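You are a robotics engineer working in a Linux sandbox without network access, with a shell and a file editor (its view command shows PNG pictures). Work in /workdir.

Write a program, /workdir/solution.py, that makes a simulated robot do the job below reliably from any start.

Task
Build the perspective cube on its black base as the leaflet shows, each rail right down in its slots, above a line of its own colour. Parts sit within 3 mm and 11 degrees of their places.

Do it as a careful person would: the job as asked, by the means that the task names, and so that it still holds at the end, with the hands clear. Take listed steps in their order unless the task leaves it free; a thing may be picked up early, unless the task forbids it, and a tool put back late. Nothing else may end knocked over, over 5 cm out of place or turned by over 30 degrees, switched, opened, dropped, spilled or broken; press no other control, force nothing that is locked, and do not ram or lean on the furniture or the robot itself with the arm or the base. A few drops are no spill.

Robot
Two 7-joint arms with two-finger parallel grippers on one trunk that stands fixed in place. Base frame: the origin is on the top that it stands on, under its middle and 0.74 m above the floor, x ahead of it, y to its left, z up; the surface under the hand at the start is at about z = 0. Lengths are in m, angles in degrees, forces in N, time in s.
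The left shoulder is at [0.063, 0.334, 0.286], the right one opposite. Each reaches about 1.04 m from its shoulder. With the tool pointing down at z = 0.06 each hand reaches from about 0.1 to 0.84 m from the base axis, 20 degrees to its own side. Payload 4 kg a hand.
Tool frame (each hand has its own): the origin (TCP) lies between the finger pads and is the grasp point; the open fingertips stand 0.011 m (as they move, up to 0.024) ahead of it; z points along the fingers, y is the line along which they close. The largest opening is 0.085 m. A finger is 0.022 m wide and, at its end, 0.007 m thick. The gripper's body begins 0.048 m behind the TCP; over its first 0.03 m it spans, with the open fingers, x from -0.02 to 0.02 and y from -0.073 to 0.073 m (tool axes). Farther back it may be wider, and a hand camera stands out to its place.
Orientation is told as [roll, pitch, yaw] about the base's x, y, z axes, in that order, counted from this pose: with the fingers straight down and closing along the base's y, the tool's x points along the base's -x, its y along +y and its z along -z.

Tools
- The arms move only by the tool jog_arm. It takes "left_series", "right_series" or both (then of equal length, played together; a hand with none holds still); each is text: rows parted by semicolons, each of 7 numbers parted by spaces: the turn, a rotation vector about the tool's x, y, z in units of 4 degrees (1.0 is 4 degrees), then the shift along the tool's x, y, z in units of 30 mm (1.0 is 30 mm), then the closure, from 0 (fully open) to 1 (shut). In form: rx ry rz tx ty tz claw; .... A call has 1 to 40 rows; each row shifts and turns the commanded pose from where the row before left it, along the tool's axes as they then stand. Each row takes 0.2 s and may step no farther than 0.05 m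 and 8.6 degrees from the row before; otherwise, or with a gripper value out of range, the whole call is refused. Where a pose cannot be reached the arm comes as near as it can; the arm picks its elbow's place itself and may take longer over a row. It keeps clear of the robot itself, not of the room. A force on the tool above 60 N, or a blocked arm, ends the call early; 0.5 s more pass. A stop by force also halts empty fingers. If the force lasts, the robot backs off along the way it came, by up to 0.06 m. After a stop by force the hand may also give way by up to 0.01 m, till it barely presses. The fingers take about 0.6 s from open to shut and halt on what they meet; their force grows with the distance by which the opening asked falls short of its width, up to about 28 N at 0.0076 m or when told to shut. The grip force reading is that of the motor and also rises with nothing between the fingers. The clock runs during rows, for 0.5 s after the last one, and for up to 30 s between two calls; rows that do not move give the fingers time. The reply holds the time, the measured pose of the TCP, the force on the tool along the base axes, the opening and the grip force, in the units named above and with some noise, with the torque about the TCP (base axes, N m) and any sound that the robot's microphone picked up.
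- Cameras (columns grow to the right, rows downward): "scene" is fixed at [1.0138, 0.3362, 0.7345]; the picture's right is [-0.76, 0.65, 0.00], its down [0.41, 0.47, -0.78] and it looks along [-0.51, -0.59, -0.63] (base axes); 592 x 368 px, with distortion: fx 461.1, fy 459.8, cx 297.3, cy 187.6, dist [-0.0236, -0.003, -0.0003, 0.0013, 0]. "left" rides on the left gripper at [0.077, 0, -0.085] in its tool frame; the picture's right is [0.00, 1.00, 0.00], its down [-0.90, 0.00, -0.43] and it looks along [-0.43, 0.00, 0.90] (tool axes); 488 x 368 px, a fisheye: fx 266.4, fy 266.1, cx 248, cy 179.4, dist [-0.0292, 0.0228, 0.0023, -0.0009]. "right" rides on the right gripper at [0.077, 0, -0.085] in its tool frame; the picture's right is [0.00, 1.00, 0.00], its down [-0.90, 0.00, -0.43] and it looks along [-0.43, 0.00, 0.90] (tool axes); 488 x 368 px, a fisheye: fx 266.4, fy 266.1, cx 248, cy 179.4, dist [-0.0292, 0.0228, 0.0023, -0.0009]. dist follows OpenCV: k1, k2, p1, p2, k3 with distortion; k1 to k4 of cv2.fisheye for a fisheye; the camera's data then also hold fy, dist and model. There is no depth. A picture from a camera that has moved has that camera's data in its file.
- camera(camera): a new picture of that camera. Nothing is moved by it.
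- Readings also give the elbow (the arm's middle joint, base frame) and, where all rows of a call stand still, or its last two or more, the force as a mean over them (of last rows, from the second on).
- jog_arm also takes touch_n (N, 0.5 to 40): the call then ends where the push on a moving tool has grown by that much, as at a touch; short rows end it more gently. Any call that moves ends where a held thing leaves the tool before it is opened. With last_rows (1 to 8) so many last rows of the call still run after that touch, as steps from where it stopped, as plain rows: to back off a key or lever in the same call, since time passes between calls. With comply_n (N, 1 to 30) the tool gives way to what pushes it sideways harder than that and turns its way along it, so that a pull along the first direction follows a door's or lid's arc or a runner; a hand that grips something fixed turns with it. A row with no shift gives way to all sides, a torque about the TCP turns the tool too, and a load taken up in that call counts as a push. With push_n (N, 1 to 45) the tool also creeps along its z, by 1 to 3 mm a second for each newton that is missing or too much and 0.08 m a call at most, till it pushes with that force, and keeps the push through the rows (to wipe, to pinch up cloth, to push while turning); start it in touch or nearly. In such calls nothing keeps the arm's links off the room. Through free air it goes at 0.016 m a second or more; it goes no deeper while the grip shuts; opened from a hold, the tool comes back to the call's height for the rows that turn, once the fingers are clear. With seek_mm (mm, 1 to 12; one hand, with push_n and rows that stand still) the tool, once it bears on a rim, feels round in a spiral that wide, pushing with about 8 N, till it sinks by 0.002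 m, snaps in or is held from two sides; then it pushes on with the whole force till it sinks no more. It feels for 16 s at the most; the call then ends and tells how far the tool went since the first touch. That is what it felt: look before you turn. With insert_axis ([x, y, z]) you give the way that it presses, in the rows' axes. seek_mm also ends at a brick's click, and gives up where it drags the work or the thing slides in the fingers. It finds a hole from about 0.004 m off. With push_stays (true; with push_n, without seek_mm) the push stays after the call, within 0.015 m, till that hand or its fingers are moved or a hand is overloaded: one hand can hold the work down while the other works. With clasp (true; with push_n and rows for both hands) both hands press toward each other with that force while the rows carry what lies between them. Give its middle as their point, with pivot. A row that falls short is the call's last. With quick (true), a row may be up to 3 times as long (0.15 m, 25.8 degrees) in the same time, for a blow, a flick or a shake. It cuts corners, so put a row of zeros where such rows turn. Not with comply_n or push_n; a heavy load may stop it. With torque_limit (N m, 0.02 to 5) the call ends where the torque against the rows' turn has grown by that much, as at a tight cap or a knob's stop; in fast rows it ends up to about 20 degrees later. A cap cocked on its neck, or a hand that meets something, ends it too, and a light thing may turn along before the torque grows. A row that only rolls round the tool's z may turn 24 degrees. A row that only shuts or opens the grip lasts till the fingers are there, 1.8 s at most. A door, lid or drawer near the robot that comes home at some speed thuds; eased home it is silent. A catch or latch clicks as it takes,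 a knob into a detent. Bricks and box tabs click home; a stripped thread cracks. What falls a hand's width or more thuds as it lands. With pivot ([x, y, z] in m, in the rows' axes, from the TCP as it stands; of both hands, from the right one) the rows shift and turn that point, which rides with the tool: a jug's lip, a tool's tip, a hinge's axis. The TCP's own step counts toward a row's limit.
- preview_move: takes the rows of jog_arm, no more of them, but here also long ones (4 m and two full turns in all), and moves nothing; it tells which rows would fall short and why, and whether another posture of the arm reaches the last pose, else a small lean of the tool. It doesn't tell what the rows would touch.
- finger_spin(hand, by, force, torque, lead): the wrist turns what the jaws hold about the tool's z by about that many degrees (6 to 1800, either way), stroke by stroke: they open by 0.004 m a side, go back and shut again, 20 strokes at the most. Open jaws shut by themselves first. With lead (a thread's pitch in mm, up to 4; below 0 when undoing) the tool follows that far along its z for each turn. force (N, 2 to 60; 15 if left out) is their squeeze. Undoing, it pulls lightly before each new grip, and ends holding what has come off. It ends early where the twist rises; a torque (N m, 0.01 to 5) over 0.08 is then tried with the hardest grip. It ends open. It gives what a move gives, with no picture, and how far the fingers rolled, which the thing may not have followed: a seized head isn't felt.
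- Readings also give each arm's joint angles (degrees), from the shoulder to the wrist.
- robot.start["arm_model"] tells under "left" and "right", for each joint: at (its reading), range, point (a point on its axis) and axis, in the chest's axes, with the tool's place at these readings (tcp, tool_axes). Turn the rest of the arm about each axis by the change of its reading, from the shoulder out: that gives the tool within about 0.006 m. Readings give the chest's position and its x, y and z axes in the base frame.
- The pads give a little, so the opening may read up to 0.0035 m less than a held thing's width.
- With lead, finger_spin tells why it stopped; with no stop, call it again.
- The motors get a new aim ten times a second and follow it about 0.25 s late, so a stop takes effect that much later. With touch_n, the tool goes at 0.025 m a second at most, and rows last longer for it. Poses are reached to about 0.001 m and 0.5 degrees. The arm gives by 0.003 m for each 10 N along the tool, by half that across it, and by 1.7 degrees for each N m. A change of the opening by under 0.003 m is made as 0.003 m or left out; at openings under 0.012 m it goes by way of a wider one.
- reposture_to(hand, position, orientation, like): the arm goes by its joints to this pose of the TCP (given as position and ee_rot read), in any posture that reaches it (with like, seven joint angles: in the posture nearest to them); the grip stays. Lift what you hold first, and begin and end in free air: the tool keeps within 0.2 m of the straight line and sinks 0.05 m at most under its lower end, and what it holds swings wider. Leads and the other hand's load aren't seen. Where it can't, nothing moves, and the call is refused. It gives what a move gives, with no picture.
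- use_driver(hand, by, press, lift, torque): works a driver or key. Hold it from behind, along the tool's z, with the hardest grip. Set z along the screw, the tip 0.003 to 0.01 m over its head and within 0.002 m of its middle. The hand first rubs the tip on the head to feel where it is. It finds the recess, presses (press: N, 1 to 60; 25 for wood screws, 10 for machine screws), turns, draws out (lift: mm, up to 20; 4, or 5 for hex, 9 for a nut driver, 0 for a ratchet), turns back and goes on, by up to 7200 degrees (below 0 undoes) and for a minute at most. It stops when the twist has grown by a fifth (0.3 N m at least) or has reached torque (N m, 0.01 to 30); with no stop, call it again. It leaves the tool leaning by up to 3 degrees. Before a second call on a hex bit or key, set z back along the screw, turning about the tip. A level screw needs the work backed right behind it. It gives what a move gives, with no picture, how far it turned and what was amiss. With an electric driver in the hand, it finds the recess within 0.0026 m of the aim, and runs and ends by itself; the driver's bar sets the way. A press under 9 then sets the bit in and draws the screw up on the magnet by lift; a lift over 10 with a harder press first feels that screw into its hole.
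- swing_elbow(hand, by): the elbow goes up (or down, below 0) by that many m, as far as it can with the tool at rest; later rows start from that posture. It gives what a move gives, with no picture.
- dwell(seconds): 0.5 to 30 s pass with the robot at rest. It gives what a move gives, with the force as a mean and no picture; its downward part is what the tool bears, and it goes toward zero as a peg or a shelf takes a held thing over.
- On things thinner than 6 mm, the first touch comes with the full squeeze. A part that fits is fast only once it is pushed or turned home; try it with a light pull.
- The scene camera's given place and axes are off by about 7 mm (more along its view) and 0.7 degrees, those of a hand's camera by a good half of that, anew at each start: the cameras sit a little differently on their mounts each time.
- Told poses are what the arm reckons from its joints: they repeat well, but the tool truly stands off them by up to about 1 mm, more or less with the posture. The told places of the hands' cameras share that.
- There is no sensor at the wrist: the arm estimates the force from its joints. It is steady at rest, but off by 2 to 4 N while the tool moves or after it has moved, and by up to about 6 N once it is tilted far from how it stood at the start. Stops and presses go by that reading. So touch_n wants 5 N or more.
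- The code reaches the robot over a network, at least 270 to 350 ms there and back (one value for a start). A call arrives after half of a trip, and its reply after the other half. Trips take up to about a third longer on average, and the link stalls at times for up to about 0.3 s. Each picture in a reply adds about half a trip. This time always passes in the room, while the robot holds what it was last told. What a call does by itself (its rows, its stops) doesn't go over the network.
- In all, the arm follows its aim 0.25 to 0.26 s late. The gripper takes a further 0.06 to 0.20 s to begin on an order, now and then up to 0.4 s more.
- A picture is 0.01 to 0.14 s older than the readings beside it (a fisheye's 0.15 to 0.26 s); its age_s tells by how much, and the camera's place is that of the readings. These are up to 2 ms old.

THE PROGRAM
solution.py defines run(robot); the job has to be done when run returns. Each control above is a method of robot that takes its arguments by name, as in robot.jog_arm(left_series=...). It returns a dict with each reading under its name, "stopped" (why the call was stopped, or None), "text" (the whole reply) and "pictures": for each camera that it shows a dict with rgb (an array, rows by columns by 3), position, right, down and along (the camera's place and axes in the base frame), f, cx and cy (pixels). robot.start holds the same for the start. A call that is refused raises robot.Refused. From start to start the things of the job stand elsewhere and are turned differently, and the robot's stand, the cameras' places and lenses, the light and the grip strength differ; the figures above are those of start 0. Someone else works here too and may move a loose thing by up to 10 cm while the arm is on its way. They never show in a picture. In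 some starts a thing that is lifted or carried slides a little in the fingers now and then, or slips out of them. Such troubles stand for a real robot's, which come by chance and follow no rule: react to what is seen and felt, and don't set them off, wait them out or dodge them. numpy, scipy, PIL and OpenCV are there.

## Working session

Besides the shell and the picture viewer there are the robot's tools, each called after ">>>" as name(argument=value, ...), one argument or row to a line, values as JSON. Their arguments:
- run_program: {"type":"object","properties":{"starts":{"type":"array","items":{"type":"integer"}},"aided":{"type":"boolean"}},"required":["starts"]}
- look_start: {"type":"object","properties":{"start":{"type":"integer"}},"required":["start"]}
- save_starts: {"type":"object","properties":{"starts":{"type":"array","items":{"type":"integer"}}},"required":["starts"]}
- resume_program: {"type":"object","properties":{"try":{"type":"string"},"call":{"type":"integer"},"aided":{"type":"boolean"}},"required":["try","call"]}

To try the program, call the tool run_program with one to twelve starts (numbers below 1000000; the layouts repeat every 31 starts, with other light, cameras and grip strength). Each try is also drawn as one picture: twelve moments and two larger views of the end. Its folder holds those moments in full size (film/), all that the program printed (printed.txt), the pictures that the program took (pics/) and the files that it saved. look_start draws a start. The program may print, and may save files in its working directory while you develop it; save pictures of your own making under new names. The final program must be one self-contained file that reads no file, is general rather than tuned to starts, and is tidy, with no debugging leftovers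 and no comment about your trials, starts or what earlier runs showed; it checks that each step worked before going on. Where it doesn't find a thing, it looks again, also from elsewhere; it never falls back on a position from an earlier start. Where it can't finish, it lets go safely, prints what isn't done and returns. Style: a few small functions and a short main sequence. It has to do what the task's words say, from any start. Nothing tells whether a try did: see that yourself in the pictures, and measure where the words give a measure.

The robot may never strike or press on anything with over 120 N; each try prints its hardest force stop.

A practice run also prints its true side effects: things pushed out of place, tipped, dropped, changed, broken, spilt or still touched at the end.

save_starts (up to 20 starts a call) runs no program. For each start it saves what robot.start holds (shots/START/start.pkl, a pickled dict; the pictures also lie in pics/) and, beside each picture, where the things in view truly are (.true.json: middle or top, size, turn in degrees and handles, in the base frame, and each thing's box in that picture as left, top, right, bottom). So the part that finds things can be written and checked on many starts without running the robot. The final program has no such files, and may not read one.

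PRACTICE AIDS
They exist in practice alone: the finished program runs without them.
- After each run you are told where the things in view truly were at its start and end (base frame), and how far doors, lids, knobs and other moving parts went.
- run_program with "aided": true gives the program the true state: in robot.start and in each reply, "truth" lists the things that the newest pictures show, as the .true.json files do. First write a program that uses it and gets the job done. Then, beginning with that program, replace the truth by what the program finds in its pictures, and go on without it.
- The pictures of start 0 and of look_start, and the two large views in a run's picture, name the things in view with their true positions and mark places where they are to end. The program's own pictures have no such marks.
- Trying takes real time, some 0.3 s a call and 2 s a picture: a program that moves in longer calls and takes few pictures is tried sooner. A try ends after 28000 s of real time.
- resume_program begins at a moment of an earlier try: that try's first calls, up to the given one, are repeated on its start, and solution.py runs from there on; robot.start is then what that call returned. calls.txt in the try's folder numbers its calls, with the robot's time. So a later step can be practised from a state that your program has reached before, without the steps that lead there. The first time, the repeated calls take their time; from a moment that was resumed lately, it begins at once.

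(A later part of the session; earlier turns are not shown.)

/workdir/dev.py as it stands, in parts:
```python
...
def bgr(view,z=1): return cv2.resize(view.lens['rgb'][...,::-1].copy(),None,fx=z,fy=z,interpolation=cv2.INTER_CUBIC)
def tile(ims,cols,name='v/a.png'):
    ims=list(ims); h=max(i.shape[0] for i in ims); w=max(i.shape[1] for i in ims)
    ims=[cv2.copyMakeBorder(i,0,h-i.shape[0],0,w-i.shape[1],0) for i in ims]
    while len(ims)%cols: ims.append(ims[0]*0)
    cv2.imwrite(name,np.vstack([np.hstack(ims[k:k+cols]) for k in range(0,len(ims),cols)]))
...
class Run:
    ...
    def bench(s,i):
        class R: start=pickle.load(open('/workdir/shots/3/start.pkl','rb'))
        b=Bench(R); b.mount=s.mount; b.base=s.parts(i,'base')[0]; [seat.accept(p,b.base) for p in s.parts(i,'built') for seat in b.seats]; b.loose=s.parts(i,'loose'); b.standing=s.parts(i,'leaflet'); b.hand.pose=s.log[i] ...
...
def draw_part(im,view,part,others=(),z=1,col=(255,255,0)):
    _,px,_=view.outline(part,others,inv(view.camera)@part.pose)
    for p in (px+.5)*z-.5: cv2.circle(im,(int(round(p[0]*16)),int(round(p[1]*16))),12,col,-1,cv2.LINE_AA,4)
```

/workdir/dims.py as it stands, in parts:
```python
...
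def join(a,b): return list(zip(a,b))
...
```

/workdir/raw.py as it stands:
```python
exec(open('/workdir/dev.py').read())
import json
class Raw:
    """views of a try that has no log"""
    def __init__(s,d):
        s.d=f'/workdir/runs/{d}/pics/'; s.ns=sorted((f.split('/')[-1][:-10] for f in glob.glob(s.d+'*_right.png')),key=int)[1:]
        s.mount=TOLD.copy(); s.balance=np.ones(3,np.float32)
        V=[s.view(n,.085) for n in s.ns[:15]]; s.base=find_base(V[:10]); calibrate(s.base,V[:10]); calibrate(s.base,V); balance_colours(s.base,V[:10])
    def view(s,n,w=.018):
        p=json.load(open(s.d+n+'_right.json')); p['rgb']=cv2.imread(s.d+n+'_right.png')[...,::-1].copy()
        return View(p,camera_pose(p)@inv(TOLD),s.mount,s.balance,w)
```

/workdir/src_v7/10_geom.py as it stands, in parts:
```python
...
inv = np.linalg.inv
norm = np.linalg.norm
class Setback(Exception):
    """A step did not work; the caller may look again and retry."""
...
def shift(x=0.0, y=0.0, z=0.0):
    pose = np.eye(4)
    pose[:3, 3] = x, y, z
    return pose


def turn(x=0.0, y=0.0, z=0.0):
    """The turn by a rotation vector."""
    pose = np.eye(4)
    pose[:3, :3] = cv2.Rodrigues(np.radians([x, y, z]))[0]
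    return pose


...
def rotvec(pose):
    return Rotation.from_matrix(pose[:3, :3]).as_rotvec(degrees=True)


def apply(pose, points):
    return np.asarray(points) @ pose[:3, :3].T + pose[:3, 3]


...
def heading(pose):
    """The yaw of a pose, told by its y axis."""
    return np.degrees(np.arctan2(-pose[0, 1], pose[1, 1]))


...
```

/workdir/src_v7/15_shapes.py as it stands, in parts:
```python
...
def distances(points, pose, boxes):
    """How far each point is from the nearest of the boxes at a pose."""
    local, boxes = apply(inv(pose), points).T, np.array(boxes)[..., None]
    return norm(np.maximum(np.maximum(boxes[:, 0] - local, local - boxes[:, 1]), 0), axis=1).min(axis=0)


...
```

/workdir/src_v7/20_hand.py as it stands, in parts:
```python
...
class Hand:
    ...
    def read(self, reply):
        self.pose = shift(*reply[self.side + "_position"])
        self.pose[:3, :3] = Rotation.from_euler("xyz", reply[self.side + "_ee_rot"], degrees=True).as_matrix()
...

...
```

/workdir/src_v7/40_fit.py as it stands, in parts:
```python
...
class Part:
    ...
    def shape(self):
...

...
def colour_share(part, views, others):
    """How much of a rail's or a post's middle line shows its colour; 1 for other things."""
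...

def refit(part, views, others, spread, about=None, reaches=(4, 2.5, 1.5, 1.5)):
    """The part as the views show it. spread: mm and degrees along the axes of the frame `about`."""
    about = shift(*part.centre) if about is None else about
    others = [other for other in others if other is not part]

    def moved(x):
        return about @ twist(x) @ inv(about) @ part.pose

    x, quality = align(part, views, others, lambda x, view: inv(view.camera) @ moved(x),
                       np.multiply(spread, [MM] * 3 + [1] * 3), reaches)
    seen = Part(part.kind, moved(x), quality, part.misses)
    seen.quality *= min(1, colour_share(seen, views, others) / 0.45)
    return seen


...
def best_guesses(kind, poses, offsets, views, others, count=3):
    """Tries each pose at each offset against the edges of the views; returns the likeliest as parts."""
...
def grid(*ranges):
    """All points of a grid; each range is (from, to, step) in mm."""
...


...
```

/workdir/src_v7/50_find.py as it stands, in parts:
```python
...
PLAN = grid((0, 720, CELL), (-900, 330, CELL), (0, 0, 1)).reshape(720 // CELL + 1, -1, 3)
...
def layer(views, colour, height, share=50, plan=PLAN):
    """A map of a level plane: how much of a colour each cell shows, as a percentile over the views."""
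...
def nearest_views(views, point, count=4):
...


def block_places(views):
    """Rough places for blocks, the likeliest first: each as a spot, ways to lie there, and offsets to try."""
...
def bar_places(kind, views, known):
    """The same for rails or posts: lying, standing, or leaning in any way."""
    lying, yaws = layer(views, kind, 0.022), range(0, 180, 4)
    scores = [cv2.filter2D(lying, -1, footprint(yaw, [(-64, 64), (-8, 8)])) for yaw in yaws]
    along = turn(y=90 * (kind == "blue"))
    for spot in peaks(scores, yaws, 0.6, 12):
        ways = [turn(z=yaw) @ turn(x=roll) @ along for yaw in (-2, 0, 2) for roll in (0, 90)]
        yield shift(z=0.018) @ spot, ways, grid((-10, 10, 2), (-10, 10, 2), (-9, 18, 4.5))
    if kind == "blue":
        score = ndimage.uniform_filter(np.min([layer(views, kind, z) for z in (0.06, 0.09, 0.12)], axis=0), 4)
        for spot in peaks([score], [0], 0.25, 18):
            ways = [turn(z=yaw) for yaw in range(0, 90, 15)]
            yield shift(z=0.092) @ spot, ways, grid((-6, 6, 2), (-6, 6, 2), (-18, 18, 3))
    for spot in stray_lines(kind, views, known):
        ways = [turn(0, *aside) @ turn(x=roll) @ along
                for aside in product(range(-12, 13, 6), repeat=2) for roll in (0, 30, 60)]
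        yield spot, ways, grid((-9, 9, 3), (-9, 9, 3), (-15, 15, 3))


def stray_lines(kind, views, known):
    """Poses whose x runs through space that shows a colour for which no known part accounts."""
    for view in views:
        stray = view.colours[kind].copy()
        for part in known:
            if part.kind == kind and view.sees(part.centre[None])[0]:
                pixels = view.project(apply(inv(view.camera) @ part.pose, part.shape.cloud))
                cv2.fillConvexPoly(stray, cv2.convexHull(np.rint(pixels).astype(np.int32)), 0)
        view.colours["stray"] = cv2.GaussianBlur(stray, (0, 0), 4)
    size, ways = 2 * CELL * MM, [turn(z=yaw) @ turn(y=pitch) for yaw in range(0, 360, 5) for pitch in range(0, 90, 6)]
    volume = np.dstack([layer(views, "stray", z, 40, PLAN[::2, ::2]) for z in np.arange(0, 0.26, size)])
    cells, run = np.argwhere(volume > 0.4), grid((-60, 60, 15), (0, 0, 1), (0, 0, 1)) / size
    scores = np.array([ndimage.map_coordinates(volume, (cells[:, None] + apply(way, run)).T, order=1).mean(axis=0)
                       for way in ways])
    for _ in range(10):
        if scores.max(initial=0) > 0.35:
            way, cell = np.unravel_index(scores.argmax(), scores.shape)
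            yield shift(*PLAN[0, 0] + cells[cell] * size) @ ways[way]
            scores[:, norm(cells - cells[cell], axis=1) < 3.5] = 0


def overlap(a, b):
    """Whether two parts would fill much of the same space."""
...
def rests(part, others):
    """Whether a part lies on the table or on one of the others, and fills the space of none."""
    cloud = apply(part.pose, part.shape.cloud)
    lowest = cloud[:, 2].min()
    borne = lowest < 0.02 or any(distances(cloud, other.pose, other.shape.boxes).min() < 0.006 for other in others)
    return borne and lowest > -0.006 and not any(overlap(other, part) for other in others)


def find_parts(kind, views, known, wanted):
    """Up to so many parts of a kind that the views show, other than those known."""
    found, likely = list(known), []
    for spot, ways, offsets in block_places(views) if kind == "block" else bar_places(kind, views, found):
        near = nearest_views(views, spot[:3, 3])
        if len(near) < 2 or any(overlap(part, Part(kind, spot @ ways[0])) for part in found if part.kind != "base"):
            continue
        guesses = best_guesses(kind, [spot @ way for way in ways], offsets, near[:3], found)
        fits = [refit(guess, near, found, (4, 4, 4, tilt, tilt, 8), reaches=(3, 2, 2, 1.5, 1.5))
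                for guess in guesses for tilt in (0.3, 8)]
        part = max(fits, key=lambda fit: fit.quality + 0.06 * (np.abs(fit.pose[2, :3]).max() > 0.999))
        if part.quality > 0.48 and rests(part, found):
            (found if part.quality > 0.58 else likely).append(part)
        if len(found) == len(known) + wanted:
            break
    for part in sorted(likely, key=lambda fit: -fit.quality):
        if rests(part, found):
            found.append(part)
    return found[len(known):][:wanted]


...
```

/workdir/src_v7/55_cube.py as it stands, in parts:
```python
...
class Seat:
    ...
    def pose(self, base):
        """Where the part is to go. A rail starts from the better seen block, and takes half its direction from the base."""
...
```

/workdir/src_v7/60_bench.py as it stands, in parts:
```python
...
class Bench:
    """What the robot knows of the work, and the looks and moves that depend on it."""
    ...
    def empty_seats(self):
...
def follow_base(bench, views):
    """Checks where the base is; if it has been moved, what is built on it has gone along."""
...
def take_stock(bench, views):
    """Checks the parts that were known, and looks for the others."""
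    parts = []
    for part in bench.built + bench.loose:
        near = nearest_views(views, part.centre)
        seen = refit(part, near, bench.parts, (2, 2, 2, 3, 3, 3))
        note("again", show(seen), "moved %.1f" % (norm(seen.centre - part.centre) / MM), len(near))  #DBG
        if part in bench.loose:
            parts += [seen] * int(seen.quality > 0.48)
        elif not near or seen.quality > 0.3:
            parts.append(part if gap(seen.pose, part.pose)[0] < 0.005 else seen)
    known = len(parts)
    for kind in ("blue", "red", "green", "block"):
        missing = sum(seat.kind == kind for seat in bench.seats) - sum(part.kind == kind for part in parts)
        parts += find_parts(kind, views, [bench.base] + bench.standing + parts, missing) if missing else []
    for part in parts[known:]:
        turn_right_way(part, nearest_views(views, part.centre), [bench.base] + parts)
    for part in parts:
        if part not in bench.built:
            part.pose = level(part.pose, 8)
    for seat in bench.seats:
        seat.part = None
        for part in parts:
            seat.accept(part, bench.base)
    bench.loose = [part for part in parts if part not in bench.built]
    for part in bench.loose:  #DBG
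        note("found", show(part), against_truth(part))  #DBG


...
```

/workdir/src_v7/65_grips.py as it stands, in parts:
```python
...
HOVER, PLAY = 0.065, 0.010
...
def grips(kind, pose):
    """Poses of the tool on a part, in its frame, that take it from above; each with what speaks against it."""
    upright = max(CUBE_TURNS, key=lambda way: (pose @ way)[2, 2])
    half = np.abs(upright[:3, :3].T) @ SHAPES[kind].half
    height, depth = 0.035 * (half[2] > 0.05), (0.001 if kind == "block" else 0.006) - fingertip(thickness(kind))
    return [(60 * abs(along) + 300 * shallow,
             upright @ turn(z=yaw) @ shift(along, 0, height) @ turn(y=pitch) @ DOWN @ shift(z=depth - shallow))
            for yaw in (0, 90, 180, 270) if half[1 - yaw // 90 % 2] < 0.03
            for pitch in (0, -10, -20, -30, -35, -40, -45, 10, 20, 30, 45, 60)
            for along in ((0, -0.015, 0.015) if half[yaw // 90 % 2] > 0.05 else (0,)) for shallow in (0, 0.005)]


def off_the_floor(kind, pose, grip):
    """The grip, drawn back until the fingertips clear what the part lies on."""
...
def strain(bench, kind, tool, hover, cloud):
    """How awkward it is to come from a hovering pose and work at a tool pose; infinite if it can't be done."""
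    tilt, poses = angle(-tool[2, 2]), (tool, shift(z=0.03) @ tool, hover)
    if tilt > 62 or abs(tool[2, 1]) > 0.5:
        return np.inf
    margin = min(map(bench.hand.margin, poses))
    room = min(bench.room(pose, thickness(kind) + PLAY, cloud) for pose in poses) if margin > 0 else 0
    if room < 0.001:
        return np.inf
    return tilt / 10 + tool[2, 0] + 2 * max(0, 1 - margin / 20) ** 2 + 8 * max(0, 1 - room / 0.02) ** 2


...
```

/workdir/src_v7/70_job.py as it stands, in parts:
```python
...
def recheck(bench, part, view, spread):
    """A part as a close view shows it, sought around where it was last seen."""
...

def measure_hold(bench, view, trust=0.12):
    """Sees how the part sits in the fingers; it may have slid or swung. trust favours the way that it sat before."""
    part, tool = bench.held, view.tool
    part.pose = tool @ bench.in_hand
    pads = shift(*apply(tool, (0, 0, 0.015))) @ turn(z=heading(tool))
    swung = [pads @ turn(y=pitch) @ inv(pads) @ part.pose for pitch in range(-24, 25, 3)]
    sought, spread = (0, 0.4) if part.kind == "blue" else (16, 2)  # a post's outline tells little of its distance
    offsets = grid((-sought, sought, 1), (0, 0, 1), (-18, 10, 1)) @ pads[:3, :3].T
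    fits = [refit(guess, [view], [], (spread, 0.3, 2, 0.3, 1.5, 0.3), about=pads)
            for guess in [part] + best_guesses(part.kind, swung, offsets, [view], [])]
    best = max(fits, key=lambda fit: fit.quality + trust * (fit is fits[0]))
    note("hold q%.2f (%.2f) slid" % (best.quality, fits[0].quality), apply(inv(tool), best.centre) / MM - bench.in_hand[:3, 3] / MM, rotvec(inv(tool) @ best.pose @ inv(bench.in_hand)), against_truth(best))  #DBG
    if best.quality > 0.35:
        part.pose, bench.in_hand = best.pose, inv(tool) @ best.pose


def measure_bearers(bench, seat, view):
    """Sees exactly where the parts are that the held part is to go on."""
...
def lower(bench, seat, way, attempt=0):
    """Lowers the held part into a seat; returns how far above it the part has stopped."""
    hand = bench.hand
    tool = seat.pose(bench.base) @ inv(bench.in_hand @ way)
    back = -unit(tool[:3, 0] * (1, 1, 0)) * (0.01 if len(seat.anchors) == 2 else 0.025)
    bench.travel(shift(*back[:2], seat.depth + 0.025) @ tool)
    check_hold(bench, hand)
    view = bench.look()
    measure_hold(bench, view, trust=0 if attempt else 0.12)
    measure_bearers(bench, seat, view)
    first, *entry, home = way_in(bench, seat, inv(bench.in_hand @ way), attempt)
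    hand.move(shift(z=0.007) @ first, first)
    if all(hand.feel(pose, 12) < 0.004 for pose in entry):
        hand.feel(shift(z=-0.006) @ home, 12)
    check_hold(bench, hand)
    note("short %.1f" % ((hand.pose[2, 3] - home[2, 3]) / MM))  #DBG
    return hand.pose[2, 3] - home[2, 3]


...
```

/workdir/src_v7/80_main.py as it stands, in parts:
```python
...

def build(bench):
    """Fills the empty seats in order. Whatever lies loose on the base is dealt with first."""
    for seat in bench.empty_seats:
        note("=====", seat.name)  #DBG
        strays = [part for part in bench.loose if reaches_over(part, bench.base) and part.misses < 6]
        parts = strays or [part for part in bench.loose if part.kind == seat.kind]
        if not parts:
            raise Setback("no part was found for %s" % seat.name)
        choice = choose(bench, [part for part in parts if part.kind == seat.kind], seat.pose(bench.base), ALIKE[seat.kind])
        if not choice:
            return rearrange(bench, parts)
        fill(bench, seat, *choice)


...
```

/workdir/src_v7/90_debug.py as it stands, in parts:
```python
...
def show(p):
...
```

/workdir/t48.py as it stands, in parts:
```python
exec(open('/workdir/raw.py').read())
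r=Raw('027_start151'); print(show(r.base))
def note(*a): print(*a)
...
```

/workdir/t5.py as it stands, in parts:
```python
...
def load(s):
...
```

View /workdir/v/a.png

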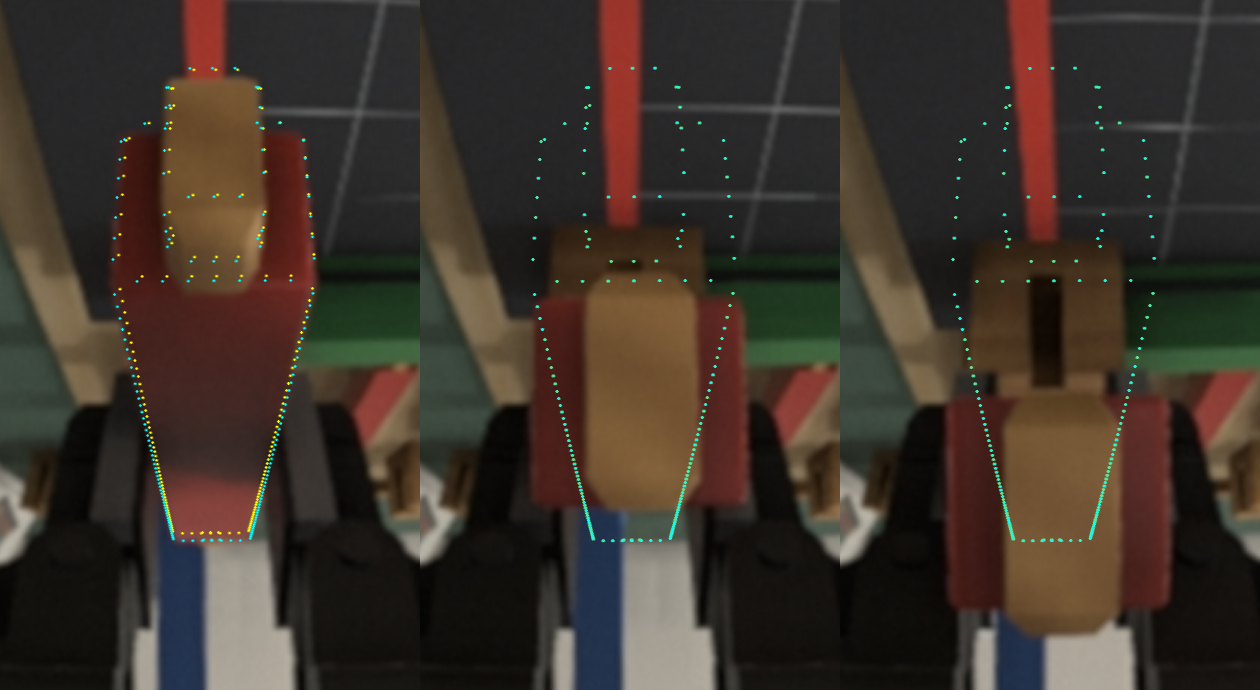

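```bash
cd /workdir && cat > t49.py <<'EOF'
exec(open('/workdir/raw.py').read())
r=Raw('027_start151')
def note(*a): print(*a)
class R: start=pickle.load(open('/workdir/shots/3/start.pkl','rb'))
b=Bench(R); b.base=r.base
for seat in b.seats[:7]: seat.part=Part(seat.kind,seat.pose(b.base))
for first in ('237','268','349','404'):
    i=r.ns.index(first); V=[r.view(n,.085) for n in r.ns[i:i+10]]
    print('--',first); follow_base(b,V)
    for p in b.built:
        s=refit(p,nearest_views(V,p.centre),b.parts,(2,2,2,3,3,3)); print('   ',show(s),'moved %.1f'%(norm(s.centre-p.centre)*1e3))
EOF
OMP_NUM_THREADS=1 python3 t49.py; grep -h "base again" runs/02[0156]*/notes.txt | sed 's/\[ */[/g' | grep -o "q[0-9.]*" | paste - - | sort | awk '{a[NR]=$0} END{for(i=1;i<=6;i++)print a[i]; print a[int(NR/2)], NR}'
```

```text
-- 237
base again base [ 290.2 -322.3   27. ] yaw 1.1 tilt 0.0 q0.59 base [ 281.5 -322.2   27. ] yaw 1.5 tilt 0.0 q0.37
    block [ 206.1 -408.5   46.8] yaw -0.2 tilt 0.8 q0.63 moved 0.9
    block [ 376.5 -405.6   46.7] yaw 91.0 tilt 0.6 q0.69 moved 0.5
    block [ 373.2 -234.8   46.6] yaw -178.4 tilt 1.4 q0.69 moved 1.0
    block [ 203.  -237.7   46.7] yaw -90.1 tilt 1.1 q0.58 moved 1.4
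    green [ 292.  -407.2   46.6] yaw 1.3 tilt 0.1 q0.70 moved 0.5
    green [ 288.  -236.5   46.1] yaw -179.0 tilt 0.4 q0.71 moved 1.4
    red [ 375.  -319.6   46. ] yaw 91.1 tilt 1.5 q0.60 moved 2.8
-- 268
base again base [ 290.  -322.2   26.9] yaw 1.1 tilt 0.0 q0.62 base [ 281.3 -322.2   27. ] yaw 1.3 tilt 0.0 q0.40
    block [ 206.3 -408.1   46.7] yaw 0.1 tilt 0.8 q0.68 moved 1.0
    block [ 376.3 -405.2   46.5] yaw 91.5 tilt 0.9 q0.67 moved 0.8
    block [ 373.3 -234.7   47.1] yaw -178.2 tilt 1.1 q0.66 moved 1.1
    block [ 203.  -237.9   47. ] yaw -89.4 tilt 0.5 q0.62 moved 1.2
    green [ 291.  -406.7   46.2] yaw 1.4 tilt 1.7 q0.80 moved 1.3
    green [ 288.5 -236.1   46.5] yaw -179.0 tilt 0.5 q0.70 moved 1.3
    red [ 374.7 -319.3   46. ] yaw 90.9 tilt 1.1 q0.65 moved 2.6
-- 349
base again base [ 288.1 -330.1   26.9] yaw 2.3 tilt 0.0 q0.64 base [ 287.9 -331.3   27. ] yaw 2.5 tilt 0.0 q0.45
    block [ 206.1 -418.4   47. ] yaw -2.3 tilt 0.4 q0.66 moved 0.5
    block [ 376.3 -412.5   47. ] yaw 91.4 tilt 0.8 q0.66 moved 0.9
    block [ 369.7 -243.3   46. ] yaw -172.6 tilt 4.8 q0.24 moved 1.8
    block [ 200.2 -247.8   47. ] yaw -89.3 tilt 0.4 q0.70 moved 0.8
    green [ 291.3 -415.5   46.7] yaw 2.5 tilt 0.7 q0.72 moved 0.6
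    green [ 285.4 -247.5   41.8] yaw -179.7 tilt 4.2 q0.73 moved 5.7
    red [ 377.1 -326.1   48.5] yaw 92.1 tilt 4.5 q0.36 moved 4.4
-- 404
base again base [ 288.  -330.4   26.9] yaw 2.4 tilt 0.0 q0.63 base [ 288.1 -330.8   26.9] yaw 2.4 tilt 0.0 q0.58
    block [ 206.5 -418.5   47.2] yaw -1.2 tilt 0.8 q0.68 moved 0.3
    block [ 376.4 -412.4   46.9] yaw 91.8 tilt 0.3 q0.66 moved 0.9
    block [ 369.7 -242.2   46.2] yaw -172.2 tilt 4.7 q0.24 moved 0.9
    block [ 199.8 -248.    47.1] yaw -88.8 tilt 0.4 q0.71 moved 0.5
    green [ 290.9 -415.8   46.5] yaw 2.5 tilt 0.4 q0.64 moved 1.2
    green [ 284.7 -247.7   41.6] yaw -180.0 tilt 4.6 q0.72 moved 6.0
    red [ 375.2 -327.5   47.3] yaw 92.3 tilt 7.2 q0.38 moved 2.3
q0.63	q0.57
q0.65	q0.42
q0.65	q0.65
q0.65	q0.65
q0.72	q0.31
q0.72	q0.45
q0.84	q0.53 164
```

```bash
cd /workdir && python3 - <<'EOF'
import cv2, numpy as np, json
d='runs/027_start151/pics/'
ns=['260','291','298','306','316','325','337','355']
ims=[cv2.resize(cv2.imread(d+n+'_right.png'),None,fx=.8,fy=.8,interpolation=cv2.INTER_AREA) for n in ns]
for n,im in zip(ns,ims):
    cv2.putText(im,n,(5,20),0,.7,(255,255,0),2); j=json.load(open(d+n+'_right.json')); print(n,j['position'],j['along'])
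cv2.imwrite('v/a.png',np.vstack([np.hstack(ims[:4]),np.hstack(ims[4:])]))
EOF
```

```text
260 [0.4015, -0.2357, 0.1943] [-0.1492, -0.5381, -0.8296]
291 [0.3854, -0.4876, 0.1426] [-0.0626, 0.8347, -0.547]
298 [0.2024, -0.2056, 0.1354] [0.0172, -0.907, -0.4208]
306 [0.2029, -0.2045, 0.1359] [0.021, -0.9076, -0.4193]
316 [0.203, -0.2057, 0.1343] [0.0205, -0.9092, -0.4159]
325 [0.2028, -0.2059, 0.1348] [0.0214, -0.9108, -0.4121]
337 [0.3836, -0.4155, 0.127] [-0.0914, 0.8343, -0.5436]
355 [0.4057, -0.0846, 0.4045] [-0.3541, -0.2547, -0.8999]
```

View /workdir/v/a.png

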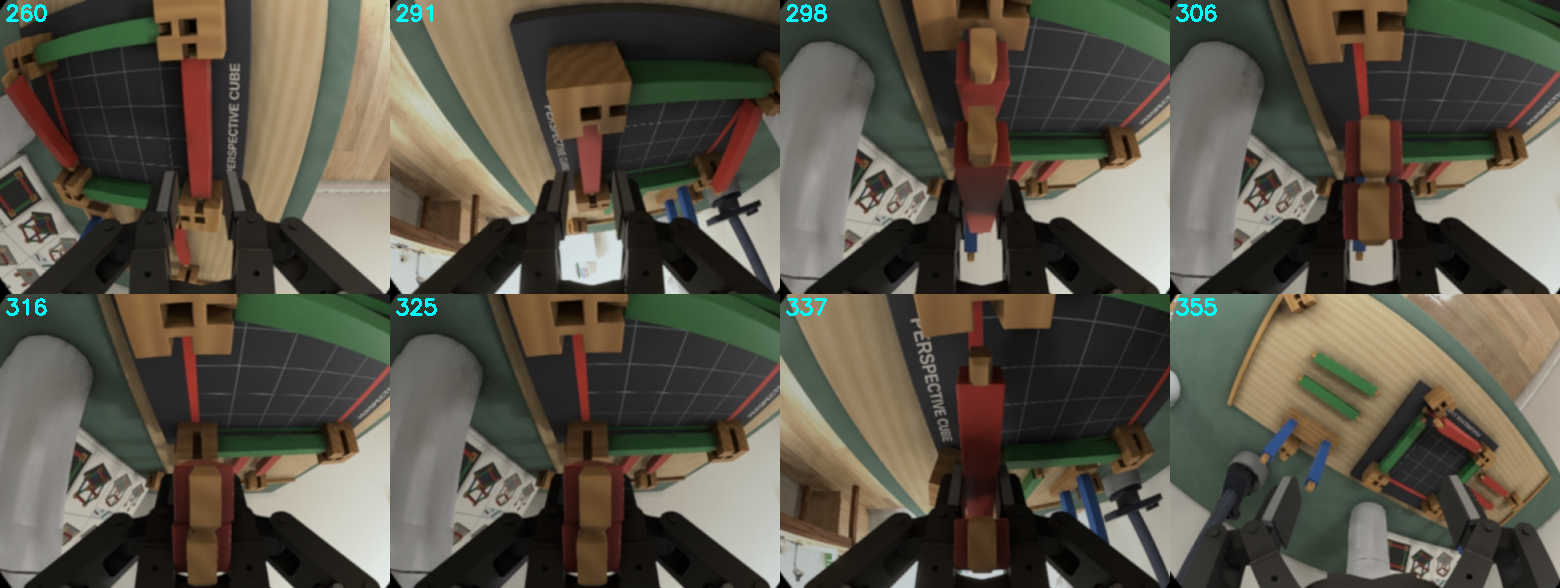

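```bash
cd /workdir && mkdir -p keep && cp -r runs/027_start151 keep/ && cat > t50.py <<'EOF'
exec(open('/workdir/raw.py').read())
r=Raw('027_start151')
class R: start=pickle.load(open('/workdir/shots/3/start.pkl','rb'))
b=Bench(R); b.base=r.base
V=[r.view(n,.085) for n in r.ns[:10]]; take_stock(b,V)
for seat in b.seats[:7]: seat.part=Part(seat.kind,seat.pose(b.base))
p=Part('red',b.seats[7].pose(b.base)); b.loose.append(p)
s=recheck(b,p,r.view('230',.038),(2,2,2,1,1,3)); print('placed',show(s)); p.pose=s.pose
def note(*a):
    if 'red' in a[1]: print(*a)
real=rests
def rests(part,others):
    ok=real(part,others); print('  cand',show(part),ok); return ok
for first in ('237','268'):
    i=r.ns.index(first); V=[r.view(n,.085) for n in r.ns[i:i+10]]
    print('--',first); follow_base(b,V); take_stock(b,V); print([s.name for s in b.empty_seats][:3])
EOF
OMP_NUM_THREADS=1 python3 t50.py
```

```text
placed red [ 204.3 -316.    46.3] yaw -87.8 tilt 0.8 q0.27
-- 237
again red [ 375.  -319.6   46. ] yaw 91.1 tilt 1.5 q0.60 moved 2.8 4
again red [ 390.4 -552.3   15.9] yaw 86.6 tilt 5.9 q0.01 moved 1.1 4
again red [ 279.6 -552.    17.5] yaw 89.1 tilt 3.9 q0.81 moved 0.6 4
again red [ 334.5 -551.9   16.9] yaw 92.1 tilt 3.1 q0.71 moved 0.8 4
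again red [ 443.  -552.8   17.9] yaw 90.8 tilt 11.3 q0.01 moved 2.2 4
again red [ 203.5 -317.1   42.8] yaw -88.3 tilt 3.0 q0.38 moved 3.8 4
  cand red [ 374.9 -321.5   44.4] yaw 90.5 tilt 0.1 q0.66 False
found red [ 279.6 -552.    17.5] yaw 89.1 tilt 0.0 q0.81 
found red [ 334.5 -551.9   16.9] yaw 92.1 tilt 0.0 q0.71 
['bottom red rail 2', 'post 1', 'post 2']
-- 268
again red [ 374.8 -319.4   46. ] yaw 90.9 tilt 1.0 q0.65 moved 2.6 4
again red [ 279.4 -551.8   17. ] yaw 89.1 tilt 5.2 q0.75 moved 0.6 4
again red [ 334.7 -551.9   16.8] yaw 92.0 tilt 3.7 q0.71 moved 0.2 4
  cand red [ 369.9 -318.3   21.8] yaw 95.2 tilt 84.7 q0.71 False
found red [ 279.4 -551.8   17. ] yaw 89.1 tilt 0.0 q0.75 
found red [ 334.7 -551.9   16.8] yaw 92.0 tilt 0.0 q0.71 
['bottom red rail 2', 'post 1', 'post 2']
```

```bash
cd /workdir && cat > t51.py <<'EOF'
exec(open('/workdir/raw.py').read())
r=Raw('027_start151')
class R: start=pickle.load(open('/workdir/shots/3/start.pkl','rb'))
b=Bench(R); b.base=r.base
for seat in b.seats[:7]: seat.part=Part(seat.kind,seat.pose(b.base))
b.loose=[Part('red',shift(x,-.552,.018)@turn(z=90)) for x in (.28,.335)]
ims=[]
for first in ('237','268'):
    i=r.ns.index(first); V=[r.view(n,.085) for n in r.ns[i:i+10]]
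    follow_base(b,V)
    for spot in stray_lines('red',V,b.parts): print('  spot',spot[:3,3]*1e3,spot[:3,0])
    t=b.seats[7].pose(b.base); near=nearest_views(V,t[:3,3]+(0,0,.014))
    g=best_guesses('red',[t@turn(y=p) for p in range(-18,19,3)],grid((-6,6,2),(-10,10,2),(0,30,2)),near,b.parts)
    f=[refit(x,near,b.parts,(4,4,4,8,8,8)) for x in g]; print(len(near),[show(x) for x in f],colour_share(f[0],near,b.parts))
    if first=='237':
      for v in near:
        im=bgr(v,2); draw_part(im,v,f[0],b.parts,2); ims.append(cv2.resize(im,None,fx=.4,fy=.4,interpolation=cv2.INTER_AREA))
tile(ims,4)
EOF
OMP_NUM_THREADS=1 python3 t51.py
```

```text
  spot [ 204. -306.   54.] [-0.43 -0.61 -0.67]
  spot [ 216. -294.   72.] [-0.51 -0.43 -0.74]
  spot [ 216. -324.   60.] [-0.28 -0.76 -0.59]
  spot [ 192. -312.   36.] [-0.4  -0.7  -0.59]
  spot [ 204. -330.   42.] [-0.15 -0.85 -0.5 ]
  spot [ 228. -312.   78.] [-0.28 -0.76 -0.59]
  spot [ 234. -294.   96.] [-0.42 -0.42 -0.81]
  spot [ 222. -276.   84.] [-0.48 -0.57 -0.67]
  spot [ 198. -282.   54.] [-0.45 -0.38 -0.81]
  spot [ 186. -330.   24.] [-0.55 -0.38 -0.74]
4 ['red [ 206.2 -314.3   57.7] yaw -89.8 tilt 18.3 q0.55', 'red [ 206.2 -314.3   57.6] yaw -89.9 tilt 18.3 q0.55', 'red [ 204.7 -315.7   46.8] yaw -90.8 tilt 10.0 q0.35'] 0.9791666666666666
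  spot [ 210. -318.   54.] [-0.37 -0.64 -0.67]
  spot [ 210. -294.   60.] [-0.51 -0.29 -0.81]
  spot [ 222. -312.   72.] [-0.51 -0.43 -0.74]
  spot [ 198. -300.   42.] [-0.31 -0.67 -0.67]
  spot [ 198. -324.   36.] [-0.28 -0.76 -0.59]
  spot [ 228. -288.   84.] [-0.67  0.   -0.74]
  spot [ 210. -342.   48.] [-0.55 -0.38 -0.74]
  spot [ 222. -336.   66.] [-0.51 -0.43 -0.74]
  spot [ 240. -306.   96.] [-0.58 -0.1  -0.81]
  spot [ 246. -288.  108.] [-0.65  0.17 -0.74]
4 ['red [ 206.2 -314.4   57.6] yaw -89.9 tilt 18.3 q0.57', 'red [ 206.2 -314.4   57.6] yaw -90.0 tilt 18.4 q0.57', 'red [ 205.3 -313.    52.4] yaw -89.5 tilt 12.5 q0.41'] 0.9695920360331632
```

```bash
cd /workdir; cat > t52.py <<'EOF'
import glob,re,collections,numpy as np,sys
np.set_printoptions(precision=1,suppress=True,linewidth=200)
S=collections.defaultdict(list); F=collections.defaultdict(list); Q=collections.defaultdict(list); P=collections.defaultdict(list)
for f in sorted(glob.glob('runs/%s*/notes.txt'%sys.argv[1])):
    for l in open(f):
        if l.startswith('====='): seat=l[6:].strip()
        if l.startswith('rearrange') or l.startswith('SETBACK'): seat=''
        if l.startswith('chose'): pitch=int(re.search(r'pitch (\S+)',l)[1]); n=0; key=(l.split()[1].replace('green','rail').replace('red','rail'),pitch)
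        def along():
            e=np.array(re.search(r'err \[(.*?)\]',l)[1].split(),float); return e[0] if 'green' in seat else e[1]
        if l.startswith('pick') and 'rail' in seat and 'TRUTH' in l and abs(along())<9: P[key].append(along())
        if l.startswith('hold') and seat and n==0:
            Q[key].append(float(l[6:10]))
            if 'rail' in seat and 'TRUTH' in l and abs(along())<20: S[key].append(along())
        if l.startswith('short') and seat:
            if n==0: F[key].append(float(l.split()[1])>3)
            n+=1
for k in sorted(F):
    s=np.array(S[k] or [0]); p=np.array(P[k] or [0]); print(k,'n',len(F[k]),'blocked',sum(F[k]),'q min %.2f med %.2f'%(min(Q[k]),np.median(Q[k])),'pick rms %.1f'%np.sqrt((p**2).mean()),'hold rms %.1f max %.1f'%(np.sqrt((s**2).mean()),abs(s).max()))
EOF
python3 t52.py '02[0-6]'
```

```text
('block', -45) n 2 blocked 0 q min 0.75 med 0.80 pick rms 0.0 hold rms 0.0 max 0.0
('block', -35) n 2 blocked 0 q min 0.62 med 0.68 pick rms 0.0 hold rms 0.0 max 0.0
('block', -20) n 18 blocked 1 q min 0.67 med 0.74 pick rms 0.0 hold rms 0.0 max 0.0
('block', -10) n 8 blocked 0 q min 0.69 med 0.79 pick rms 0.0 hold rms 0.0 max 0.0
('block', 0) n 173 blocked 1 q min 0.58 med 0.74 pick rms 0.0 hold rms 0.0 max 0.0
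('block', 10) n 5 blocked 0 q min 0.69 med 0.73 pick rms 0.0 hold rms 0.0 max 0.0
('block', 45) n 6 blocked 0 q min 0.62 med 0.69 pick rms 0.0 hold rms 0.0 max 0.0
('block', 60) n 1 blocked 0 q min 0.71 med 0.71 pick rms 0.0 hold rms 0.0 max 0.0
('blue', -45) n 5 blocked 2 q min 0.42 med 0.54 pick rms 0.0 hold rms 0.0 max 0.0
('blue', -10) n 1 blocked 0 q min 0.67 med 0.67 pick rms 0.0 hold rms 0.0 max 0.0
('blue', 0) n 102 blocked 1 q min 0.54 med 0.70 pick rms 0.0 hold rms 0.0 max 0.0
('blue', 60) n 1 blocked 0 q min 0.67 med 0.67 pick rms 0.0 hold rms 0.0 max 0.0
('rail', -35) n 8 blocked 0 q min 0.55 med 0.60 pick rms 1.7 hold rms 0.8 max 1.4
('rail', -30) n 1 blocked 0 q min 0.57 med 0.57 pick rms 0.6 hold rms 0.6 max 0.6
('rail', -20) n 1 blocked 0 q min 0.65 med 0.65 pick rms 1.0 hold rms 0.8 max 0.8
('rail', -10) n 5 blocked 1 q min 0.59 med 0.63 pick rms 1.0 hold rms 0.8 max 1.0
('rail', 0) n 204 blocked 1 q min 0.49 med 0.64 pick rms 0.8 hold rms 0.5 max 1.6
```

```bash
cd /workdir && cat > t53.py <<'EOF'
exec(open('/workdir/raw.py').read())
r=Raw('027_start151')
def colour_share(*a): return 1
v=r.view('194',.028)
part=refit(Part('red',shift(.39,-.552,.018)@turn(z=-92)),[v],[],(4,4,1,.3,.3,4))
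H=inv(v.tool@shift(z=HOVER))@part.pose; H[1,3]=0; print(H[:3,3]*1e3)
for c,g in grips('red',turn()):
    if abs(g[2,0]+.5736)<.01 and c<.1: print(inv(off_the_floor('red',shift(z=.018),g))[:3,3]*1e3)
ims=[]
for n in ('201','211','221'):
    v=r.view(n); tool=v.tool; part.pose=tool@H
    pads = shift(*apply(tool, (0, 0, 0.015))) @ turn(z=heading(tool))
    for step,cnt,reaches in ((3,3,(4,2.5,1.5,1.5)),(3,3,(7,4,2.5,1.5,1.5)),(1.5,6,(4,2.5,1.5,1.5))):
        swung = [pads @ turn(y=p) @ inv(pads) @ part.pose for p in np.arange(-39, 40, step)]
        offsets = grid((-16, 16, 1), (0, 0, 1), (-18, 10, 1)) @ pads[:3, :3].T
        fits = [refit(g, [v], [], (2, 0.3, 2, 0.3, 1.5, 0.3), about=pads,reaches=reaches) for g in [part] + best_guesses('red', swung, offsets, [v], [],cnt)]
        print(n,step,' | '.join('q%.2f %.1f %.1f p%.1f'%(f.quality,*apply(inv(part.pose),f.centre)[[0,2]]*1e3,rotvec(inv(part.pose)@f.pose)[1]) for f in fits))
    im=bgr(v,2); draw_part(im,v,max(fits,key=lambda f:f.quality),z=2); ims.append(im[200:640,380:630])
tile(ims,3)
EOF
OMP_NUM_THREADS=1 python3 t53.py
```

```text
[ 0.41  0.   24.93]
[ 0.  -0.  24.6]
[ 0.   0.  24.6]
201 3 q0.55 1.7 1.8 p0.3 | q0.54 0.8 1.9 p0.0 | q0.54 1.5 1.6 p-0.6 | q0.54 0.6 2.0 p0.2
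201 3 q0.53 0.9 1.9 p-0.0 | q0.53 0.8 2.0 p0.1 | q0.55 1.3 1.7 p-0.4 | q0.52 0.6 2.0 p0.2
201 1.5 q0.55 1.7 1.8 p0.3 | q0.54 0.8 1.9 p0.0 | q0.53 0.6 1.9 p0.1 | q0.55 1.2 1.8 p-0.3 | q0.54 1.5 1.6 p-0.6 | q0.54 0.6 2.0 p0.2 | q0.23 -15.0 7.5 p-8.6
211 3 q0.14 -0.0 1.5 p0.8 | q0.52 7.0 -7.8 p-27.0 | q0.43 5.1 -1.7 p-21.2 | q0.53 3.6 2.5 p-17.1
211 3 q0.17 -0.4 1.4 p0.8 | q0.51 7.1 -7.8 p-27.0 | q0.42 5.2 -1.7 p-21.3 | q0.53 3.7 2.4 p-17.2
211 1.5 q0.14 -0.0 1.5 p0.8 | q0.40 3.7 3.6 p-16.3 | q0.52 7.0 -7.8 p-27.0 | q0.43 5.1 -1.7 p-21.2 | q0.44 4.1 -0.0 p-19.5 | q0.53 3.6 2.5 p-17.1 | q0.51 2.4 5.4 p-14.4
221 3 q0.11 -0.9 1.0 p1.0 | q0.59 4.3 8.0 p-20.3 | q0.32 5.7 4.1 p-23.5 | q0.46 4.1 8.6 p-18.1
221 3 q0.14 1.2 0.5 p1.2 | q0.59 4.2 8.0 p-20.3 | q0.42 5.3 5.5 p-22.4 | q0.46 4.1 8.7 p-18.0
221 1.5 q0.11 -0.9 1.0 p1.0 | q0.59 4.3 8.0 p-20.3 | q0.59 5.2 4.6 p-21.7 | q0.66 4.0 7.9 p-20.3 | q0.32 5.7 4.1 p-23.5 | q0.46 4.1 8.6 p-18.1 | q0.18 -15.0 6.3 p17.2
```

View /workdir/v/a.png

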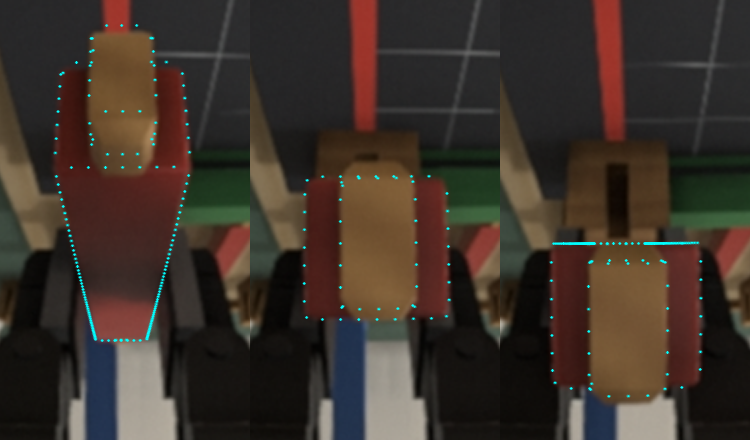

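```bash
cd /workdir && python3 - <<'EOF'
def sub(path, old, new):
    s = open(path).read()
    assert s.count(old) == 1, (path, old, s.count(old))
    open(path, "w").write(s.replace(old, new))

# 1. grips that show a rail from above
sub("src/65_grips.py", "for pitch in (0, -10, -20, -30, -35, -40, -45, 10, 20, 30, 45, 60)",
    "for pitch in (0, -10, -20, -30, -35, -40, -45, 10, 20, 30, 35, 40, 45, 60)")
sub("src/65_grips.py", """    return tilt / 10 + tool[2, 0] + 2 * max(0, 1 - margin / 20) ** 2 + 8 * max(0, 1 - room / 0.02) ** 2
""", """    poor_view = 4 * max(0, -tool[2, 0]) if kind in ("red", "green") else tool[2, 0]
    return tilt / 10 + poor_view + 2 * max(0, 1 - margin / 20) ** 2 + 8 * max(0, 1 - room / 0.02) ** 2
""")

# 2. the hold is fitted by its outline alone, and has to be seen before another attempt
sub("src/40_fit.py", "def refit(part, views, others, spread, about=None, reaches=(4, 2.5, 1.5, 1.5)):",
    "def refit(part, views, others, spread, about=None, reaches=(4, 2.5, 1.5, 1.5), by_colour=True):")
sub("src/40_fit.py", """    seen.quality *= min(1, colour_share(seen, views, others) / 0.45)
""", """    if by_colour:
        seen.quality *= min(1, colour_share(seen, views, others) / 0.45)
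""")
sub("src/70_job.py", '''def measure_hold(bench, view, trust=0.12):
    """Sees how the part sits in the fingers; it may have slid or swung. trust favours the way that it sat before."""''',
'''def measure_hold(bench, view, knocked=False):
    """Sees how the part sits in the fingers; it may have slid or swung, above all if it has knocked against something."""''')
sub("src/70_job.py", "(spread, 0.3, 2, 0.3, 1.5, 0.3), about=pads)", "(spread, 0.3, 2, 0.3, 1.5, 0.3), about=pads, by_colour=False)")
sub("src/70_job.py", "fit.quality + trust * (fit is fits[0])", "fit.quality + 0.12 * (fit is fits[0] and not knocked)")
sub("src/70_job.py", """        part.pose, bench.in_hand = best.pose, inv(tool) @ best.pose
""", """        part.pose, bench.in_hand = best.pose, inv(tool) @ best.pose
    elif knocked:
        raise Setback("it cannot be seen how the %s part sits in the fingers" % part.kind)
""")
sub("src/70_job.py", "measure_hold(bench, view, trust=0 if attempt else 0.12)", "measure_hold(bench, view, knocked=attempt > 0)")

# 3. search: a stricter second pass, and around the seat that is next
sub("src/50_find.py", """    for spot in stray_lines(kind, views, known):
        ways = [turn(0, *aside) @ turn(x=roll) @ along
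                for aside in product(range(-12, 13, 6), repeat=2) for roll in (0, 30, 60)]
        yield spot, ways, grid((-9, 9, 3), (-9, 9, 3), (-15, 15, 3))


def stray_lines(kind, views, known):
    \"\"\"Poses whose x runs through space that shows a colour for which no known part accounts.\"\"\"
""", """    ways = [turn(0, *aside) @ turn(x=roll) @ along
            for aside in product(range(-12, 13, 6), repeat=2) for roll in (0, 30, 60)]
    for share in (40, 10):
        for spot in stray_lines(kind, views, known, share):
            yield spot, ways, grid((-9, 9, 3), (-9, 9, 3), (-15, 15, 3))


def places(kind, views, known, seats):
    \"\"\"All rough places for a kind of part; the last ones are part way into a seat.\"\"\"
    yield from block_places(views) if kind == "block" else bar_places(kind, views, known)
    ways = [turn(x=x, y=y) for x in (-10, 0, 10) for y in range(-24, 25, 4)]
    for seat in seats:
        yield seat, ways, grid((-12, 12, 3), (-12, 12, 3), (0, 30, 3))


def stray_lines(kind, views, known, share):
    \"\"\"Poses whose x runs through space that shows a colour for which no known part accounts.\"\"\"
""")
sub("src/50_find.py", 'layer(views, "stray", z, 40, PLAN[::2, ::2])', 'layer(views, "stray", z, share, PLAN[::2, ::2])')
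sub("src/50_find.py", "def find_parts(kind, views, known, wanted):", "def find_parts(kind, views, known, wanted, seats):")
sub("src/50_find.py", 'in block_places(views) if kind == "block" else bar_places(kind, views, found):', "in places(kind, views, found, seats):")
sub("src/60_bench.py", """        parts += find_parts(kind, views, [bench.base] + bench.standing + parts, missing) if missing else []
""", """        next_seat = [bench.base.pose @ seat.on_base for seat in bench.empty_seats[:1] if seat.kind == kind]
        parts += find_parts(kind, views, [bench.base] + bench.standing + parts, missing, next_seat) if missing else []
""")

# 4. no part's middle can be right at another's face
sub("src/50_find.py", """    return borne and lowest > -0.006 and not any(overlap(other, part) for other in others)
""", """    squeezed = any(distances([part.centre], other.pose, other.shape.boxes)[0] < 0.66 * part.shape.half.min()
                   for other in others)
    return borne and lowest > -0.006 and not squeezed and not any(overlap(other, part) for other in others)
""")

# 5. what lies where its bearer is missing has to come off first
sub("src/80_main.py", """        strays = [part for part""", """        if any(part.kind == seat.kind for part in bench.loose):
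            loosen_unborne(bench, seat)
        strays = [part for part""")
sub("src/80_main.py", '''def build(bench):''', '''def loosen_unborne(bench, empty):
    """A part that should rest on an empty seat is not built in, and is in the way."""
    for seat in bench.seats:
        if seat.part and any(bearer is empty for bearer, _ in seat.anchors):
            bench.loose.append(seat.part)
            seat.part = None


def build(bench):''')
EOF
sed -i 's/stray_lines(.red.,V,b.parts)/stray_lines("red",V,b.parts,10)/' t51.py
OMP_NUM_THREADS=1 python3 t51.py | head -4; OMP_NUM_THREADS=1 python3 t50.py | grep -v again; OMP_NUM_THREADS=1 python3 sim.py 27 7 10 15 16 1 4 | cut -c1-200
```

```text
  spot [ 210. -312.   66.] [-0.   -0.91 -0.41]
  spot [ 204. -330.   54.] [-0.   -0.95 -0.31]
  spot [ 210. -288.   72.] [-0.   -0.91 -0.41]
  spot [ 204. -312.   42.] [-0.12 -0.66 -0.74]
placed red [ 204.3 -316.    46.3] yaw -87.8 tilt 0.8 q0.27
-- 237
  cand red [ 374.9 -321.5   44.4] yaw 90.5 tilt 0.1 q0.66 False
  cand red [ 206.1 -314.1   57.8] yaw -90.1 tilt 86.6 q0.55 True
  cand red [ 206.2 -314.3   57.7] yaw -89.9 tilt 18.3 q0.56 True
  cand red [ 206.2 -314.3   57.7] yaw -89.9 tilt 18.3 q0.56 True
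  cand red [ 206.1 -314.1   57.8] yaw -90.1 tilt 86.6 q0.55 False
found red [ 279.6 -552.    17.5] yaw 89.1 tilt 0.0 q0.81 
found red [ 334.5 -551.9   16.9] yaw 92.1 tilt 0.0 q0.71 
found red [ 206.2 -314.3   57.7] yaw -89.9 tilt 18.3 q0.56 
['bottom red rail 2', 'post 1', 'post 2']
-- 268
found red [ 279.4 -551.8   17. ] yaw 89.1 tilt 0.0 q0.75 
found red [ 334.7 -551.9   16.8] yaw 92.0 tilt 0.0 q0.71 
found red [ 206.2 -314.4   57.6] yaw -89.9 tilt 18.3 q0.56 
['bottom red rail 2', 'post 1', 'post 2']
27 x0.29 5.4/-20 1.0/-0 0.9/-0 4.8/-20 3.9/-0 2.7/-0 1.8/-0 19.2/-35 2.0/-0 1.1/-0 0.8/-0 2.4/-0 1.1/-0 1.5/-0 2.4/-0 3.0/-0 1.5/-0 1.2/-0 1.5/-0 1.9/-0 24s
7 x0.29 5.6/-20 1.0/-0 0.9/-0 4.8/-20 3.8/-0 2.4/-0 1.8/-0 18.9/-35 2.0/-0 1.0/-0 0.8/-0 2.4/-0 1.1/-0 1.1/-0 1.1/-0 1.5/-0 1.5/-0 1.2/-0 1.0/-0 9.9/-0 24s
10 x0.29 5.2/-20 1.0/-0 0.9/-0 4.9/-20 3.8/-0 2.4/-0 1.8/-0 18.9/-35 2.0/-0 1.0/-0 0.8/-0 2.3/-0 1.1/-0 1.1/-0 1.1/-0 3.6/-0 1.5/-0 1.2/-0 1.0/-0 1.9/-0 24s
15 x0.29 5.0/-20 0.9/-0 0.9/-0 4.7/-20 3.5/-0 2.3/-0 1.8/-0 18.0/-35 1.8/-0 1.0/-0 0.8/-0 2.1/-0 1.1/-0 1.0/-0 1.1/-0 1.4/-0 1.5/-0 1.2/-0 0.9/-0 1.8/-0 25s
16 x0.29 5.1/-20 1.0/-0 0.9/-0 5.1/-20 3.7/-0 2.3/-0 1.8/-0 18.0/-35 1.9/-0 1.0/-0 0.8/-0 2.3/-0 1.0/-0 1.1/-0 1.1/-0 1.3/-0 1.5/-0 1.2/-0 1.0/-0 1.8/-0 24s
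1 x0.34 3.8/-10 0.8/-0 0.8/-0 2.2/-0 2.3/-0 1.5/-0 1.6/-0 6.9/10 0.9/-0 1.0/-0 0.8/-0 1.5/-0 1.1/-0 1.5/-0 1.1/-0 3.5/-0 1.1/-0 0.9/-0 1.3/-0 1.7/-0 26s
4 x0.34 3.4/-10 0.9/-0 0.8/-0 2.9/-10 2.3/-0 1.7/-0 1.6/-0 12.3/-20 0.5/-0 0.8/-0 0.6/-0 0.6/-0 1.0/-0 1.1/-0 1.1/-0 1.1/-0 1.2/-0 0.9/-0 0.9/-0 1.3/-0 27s
```

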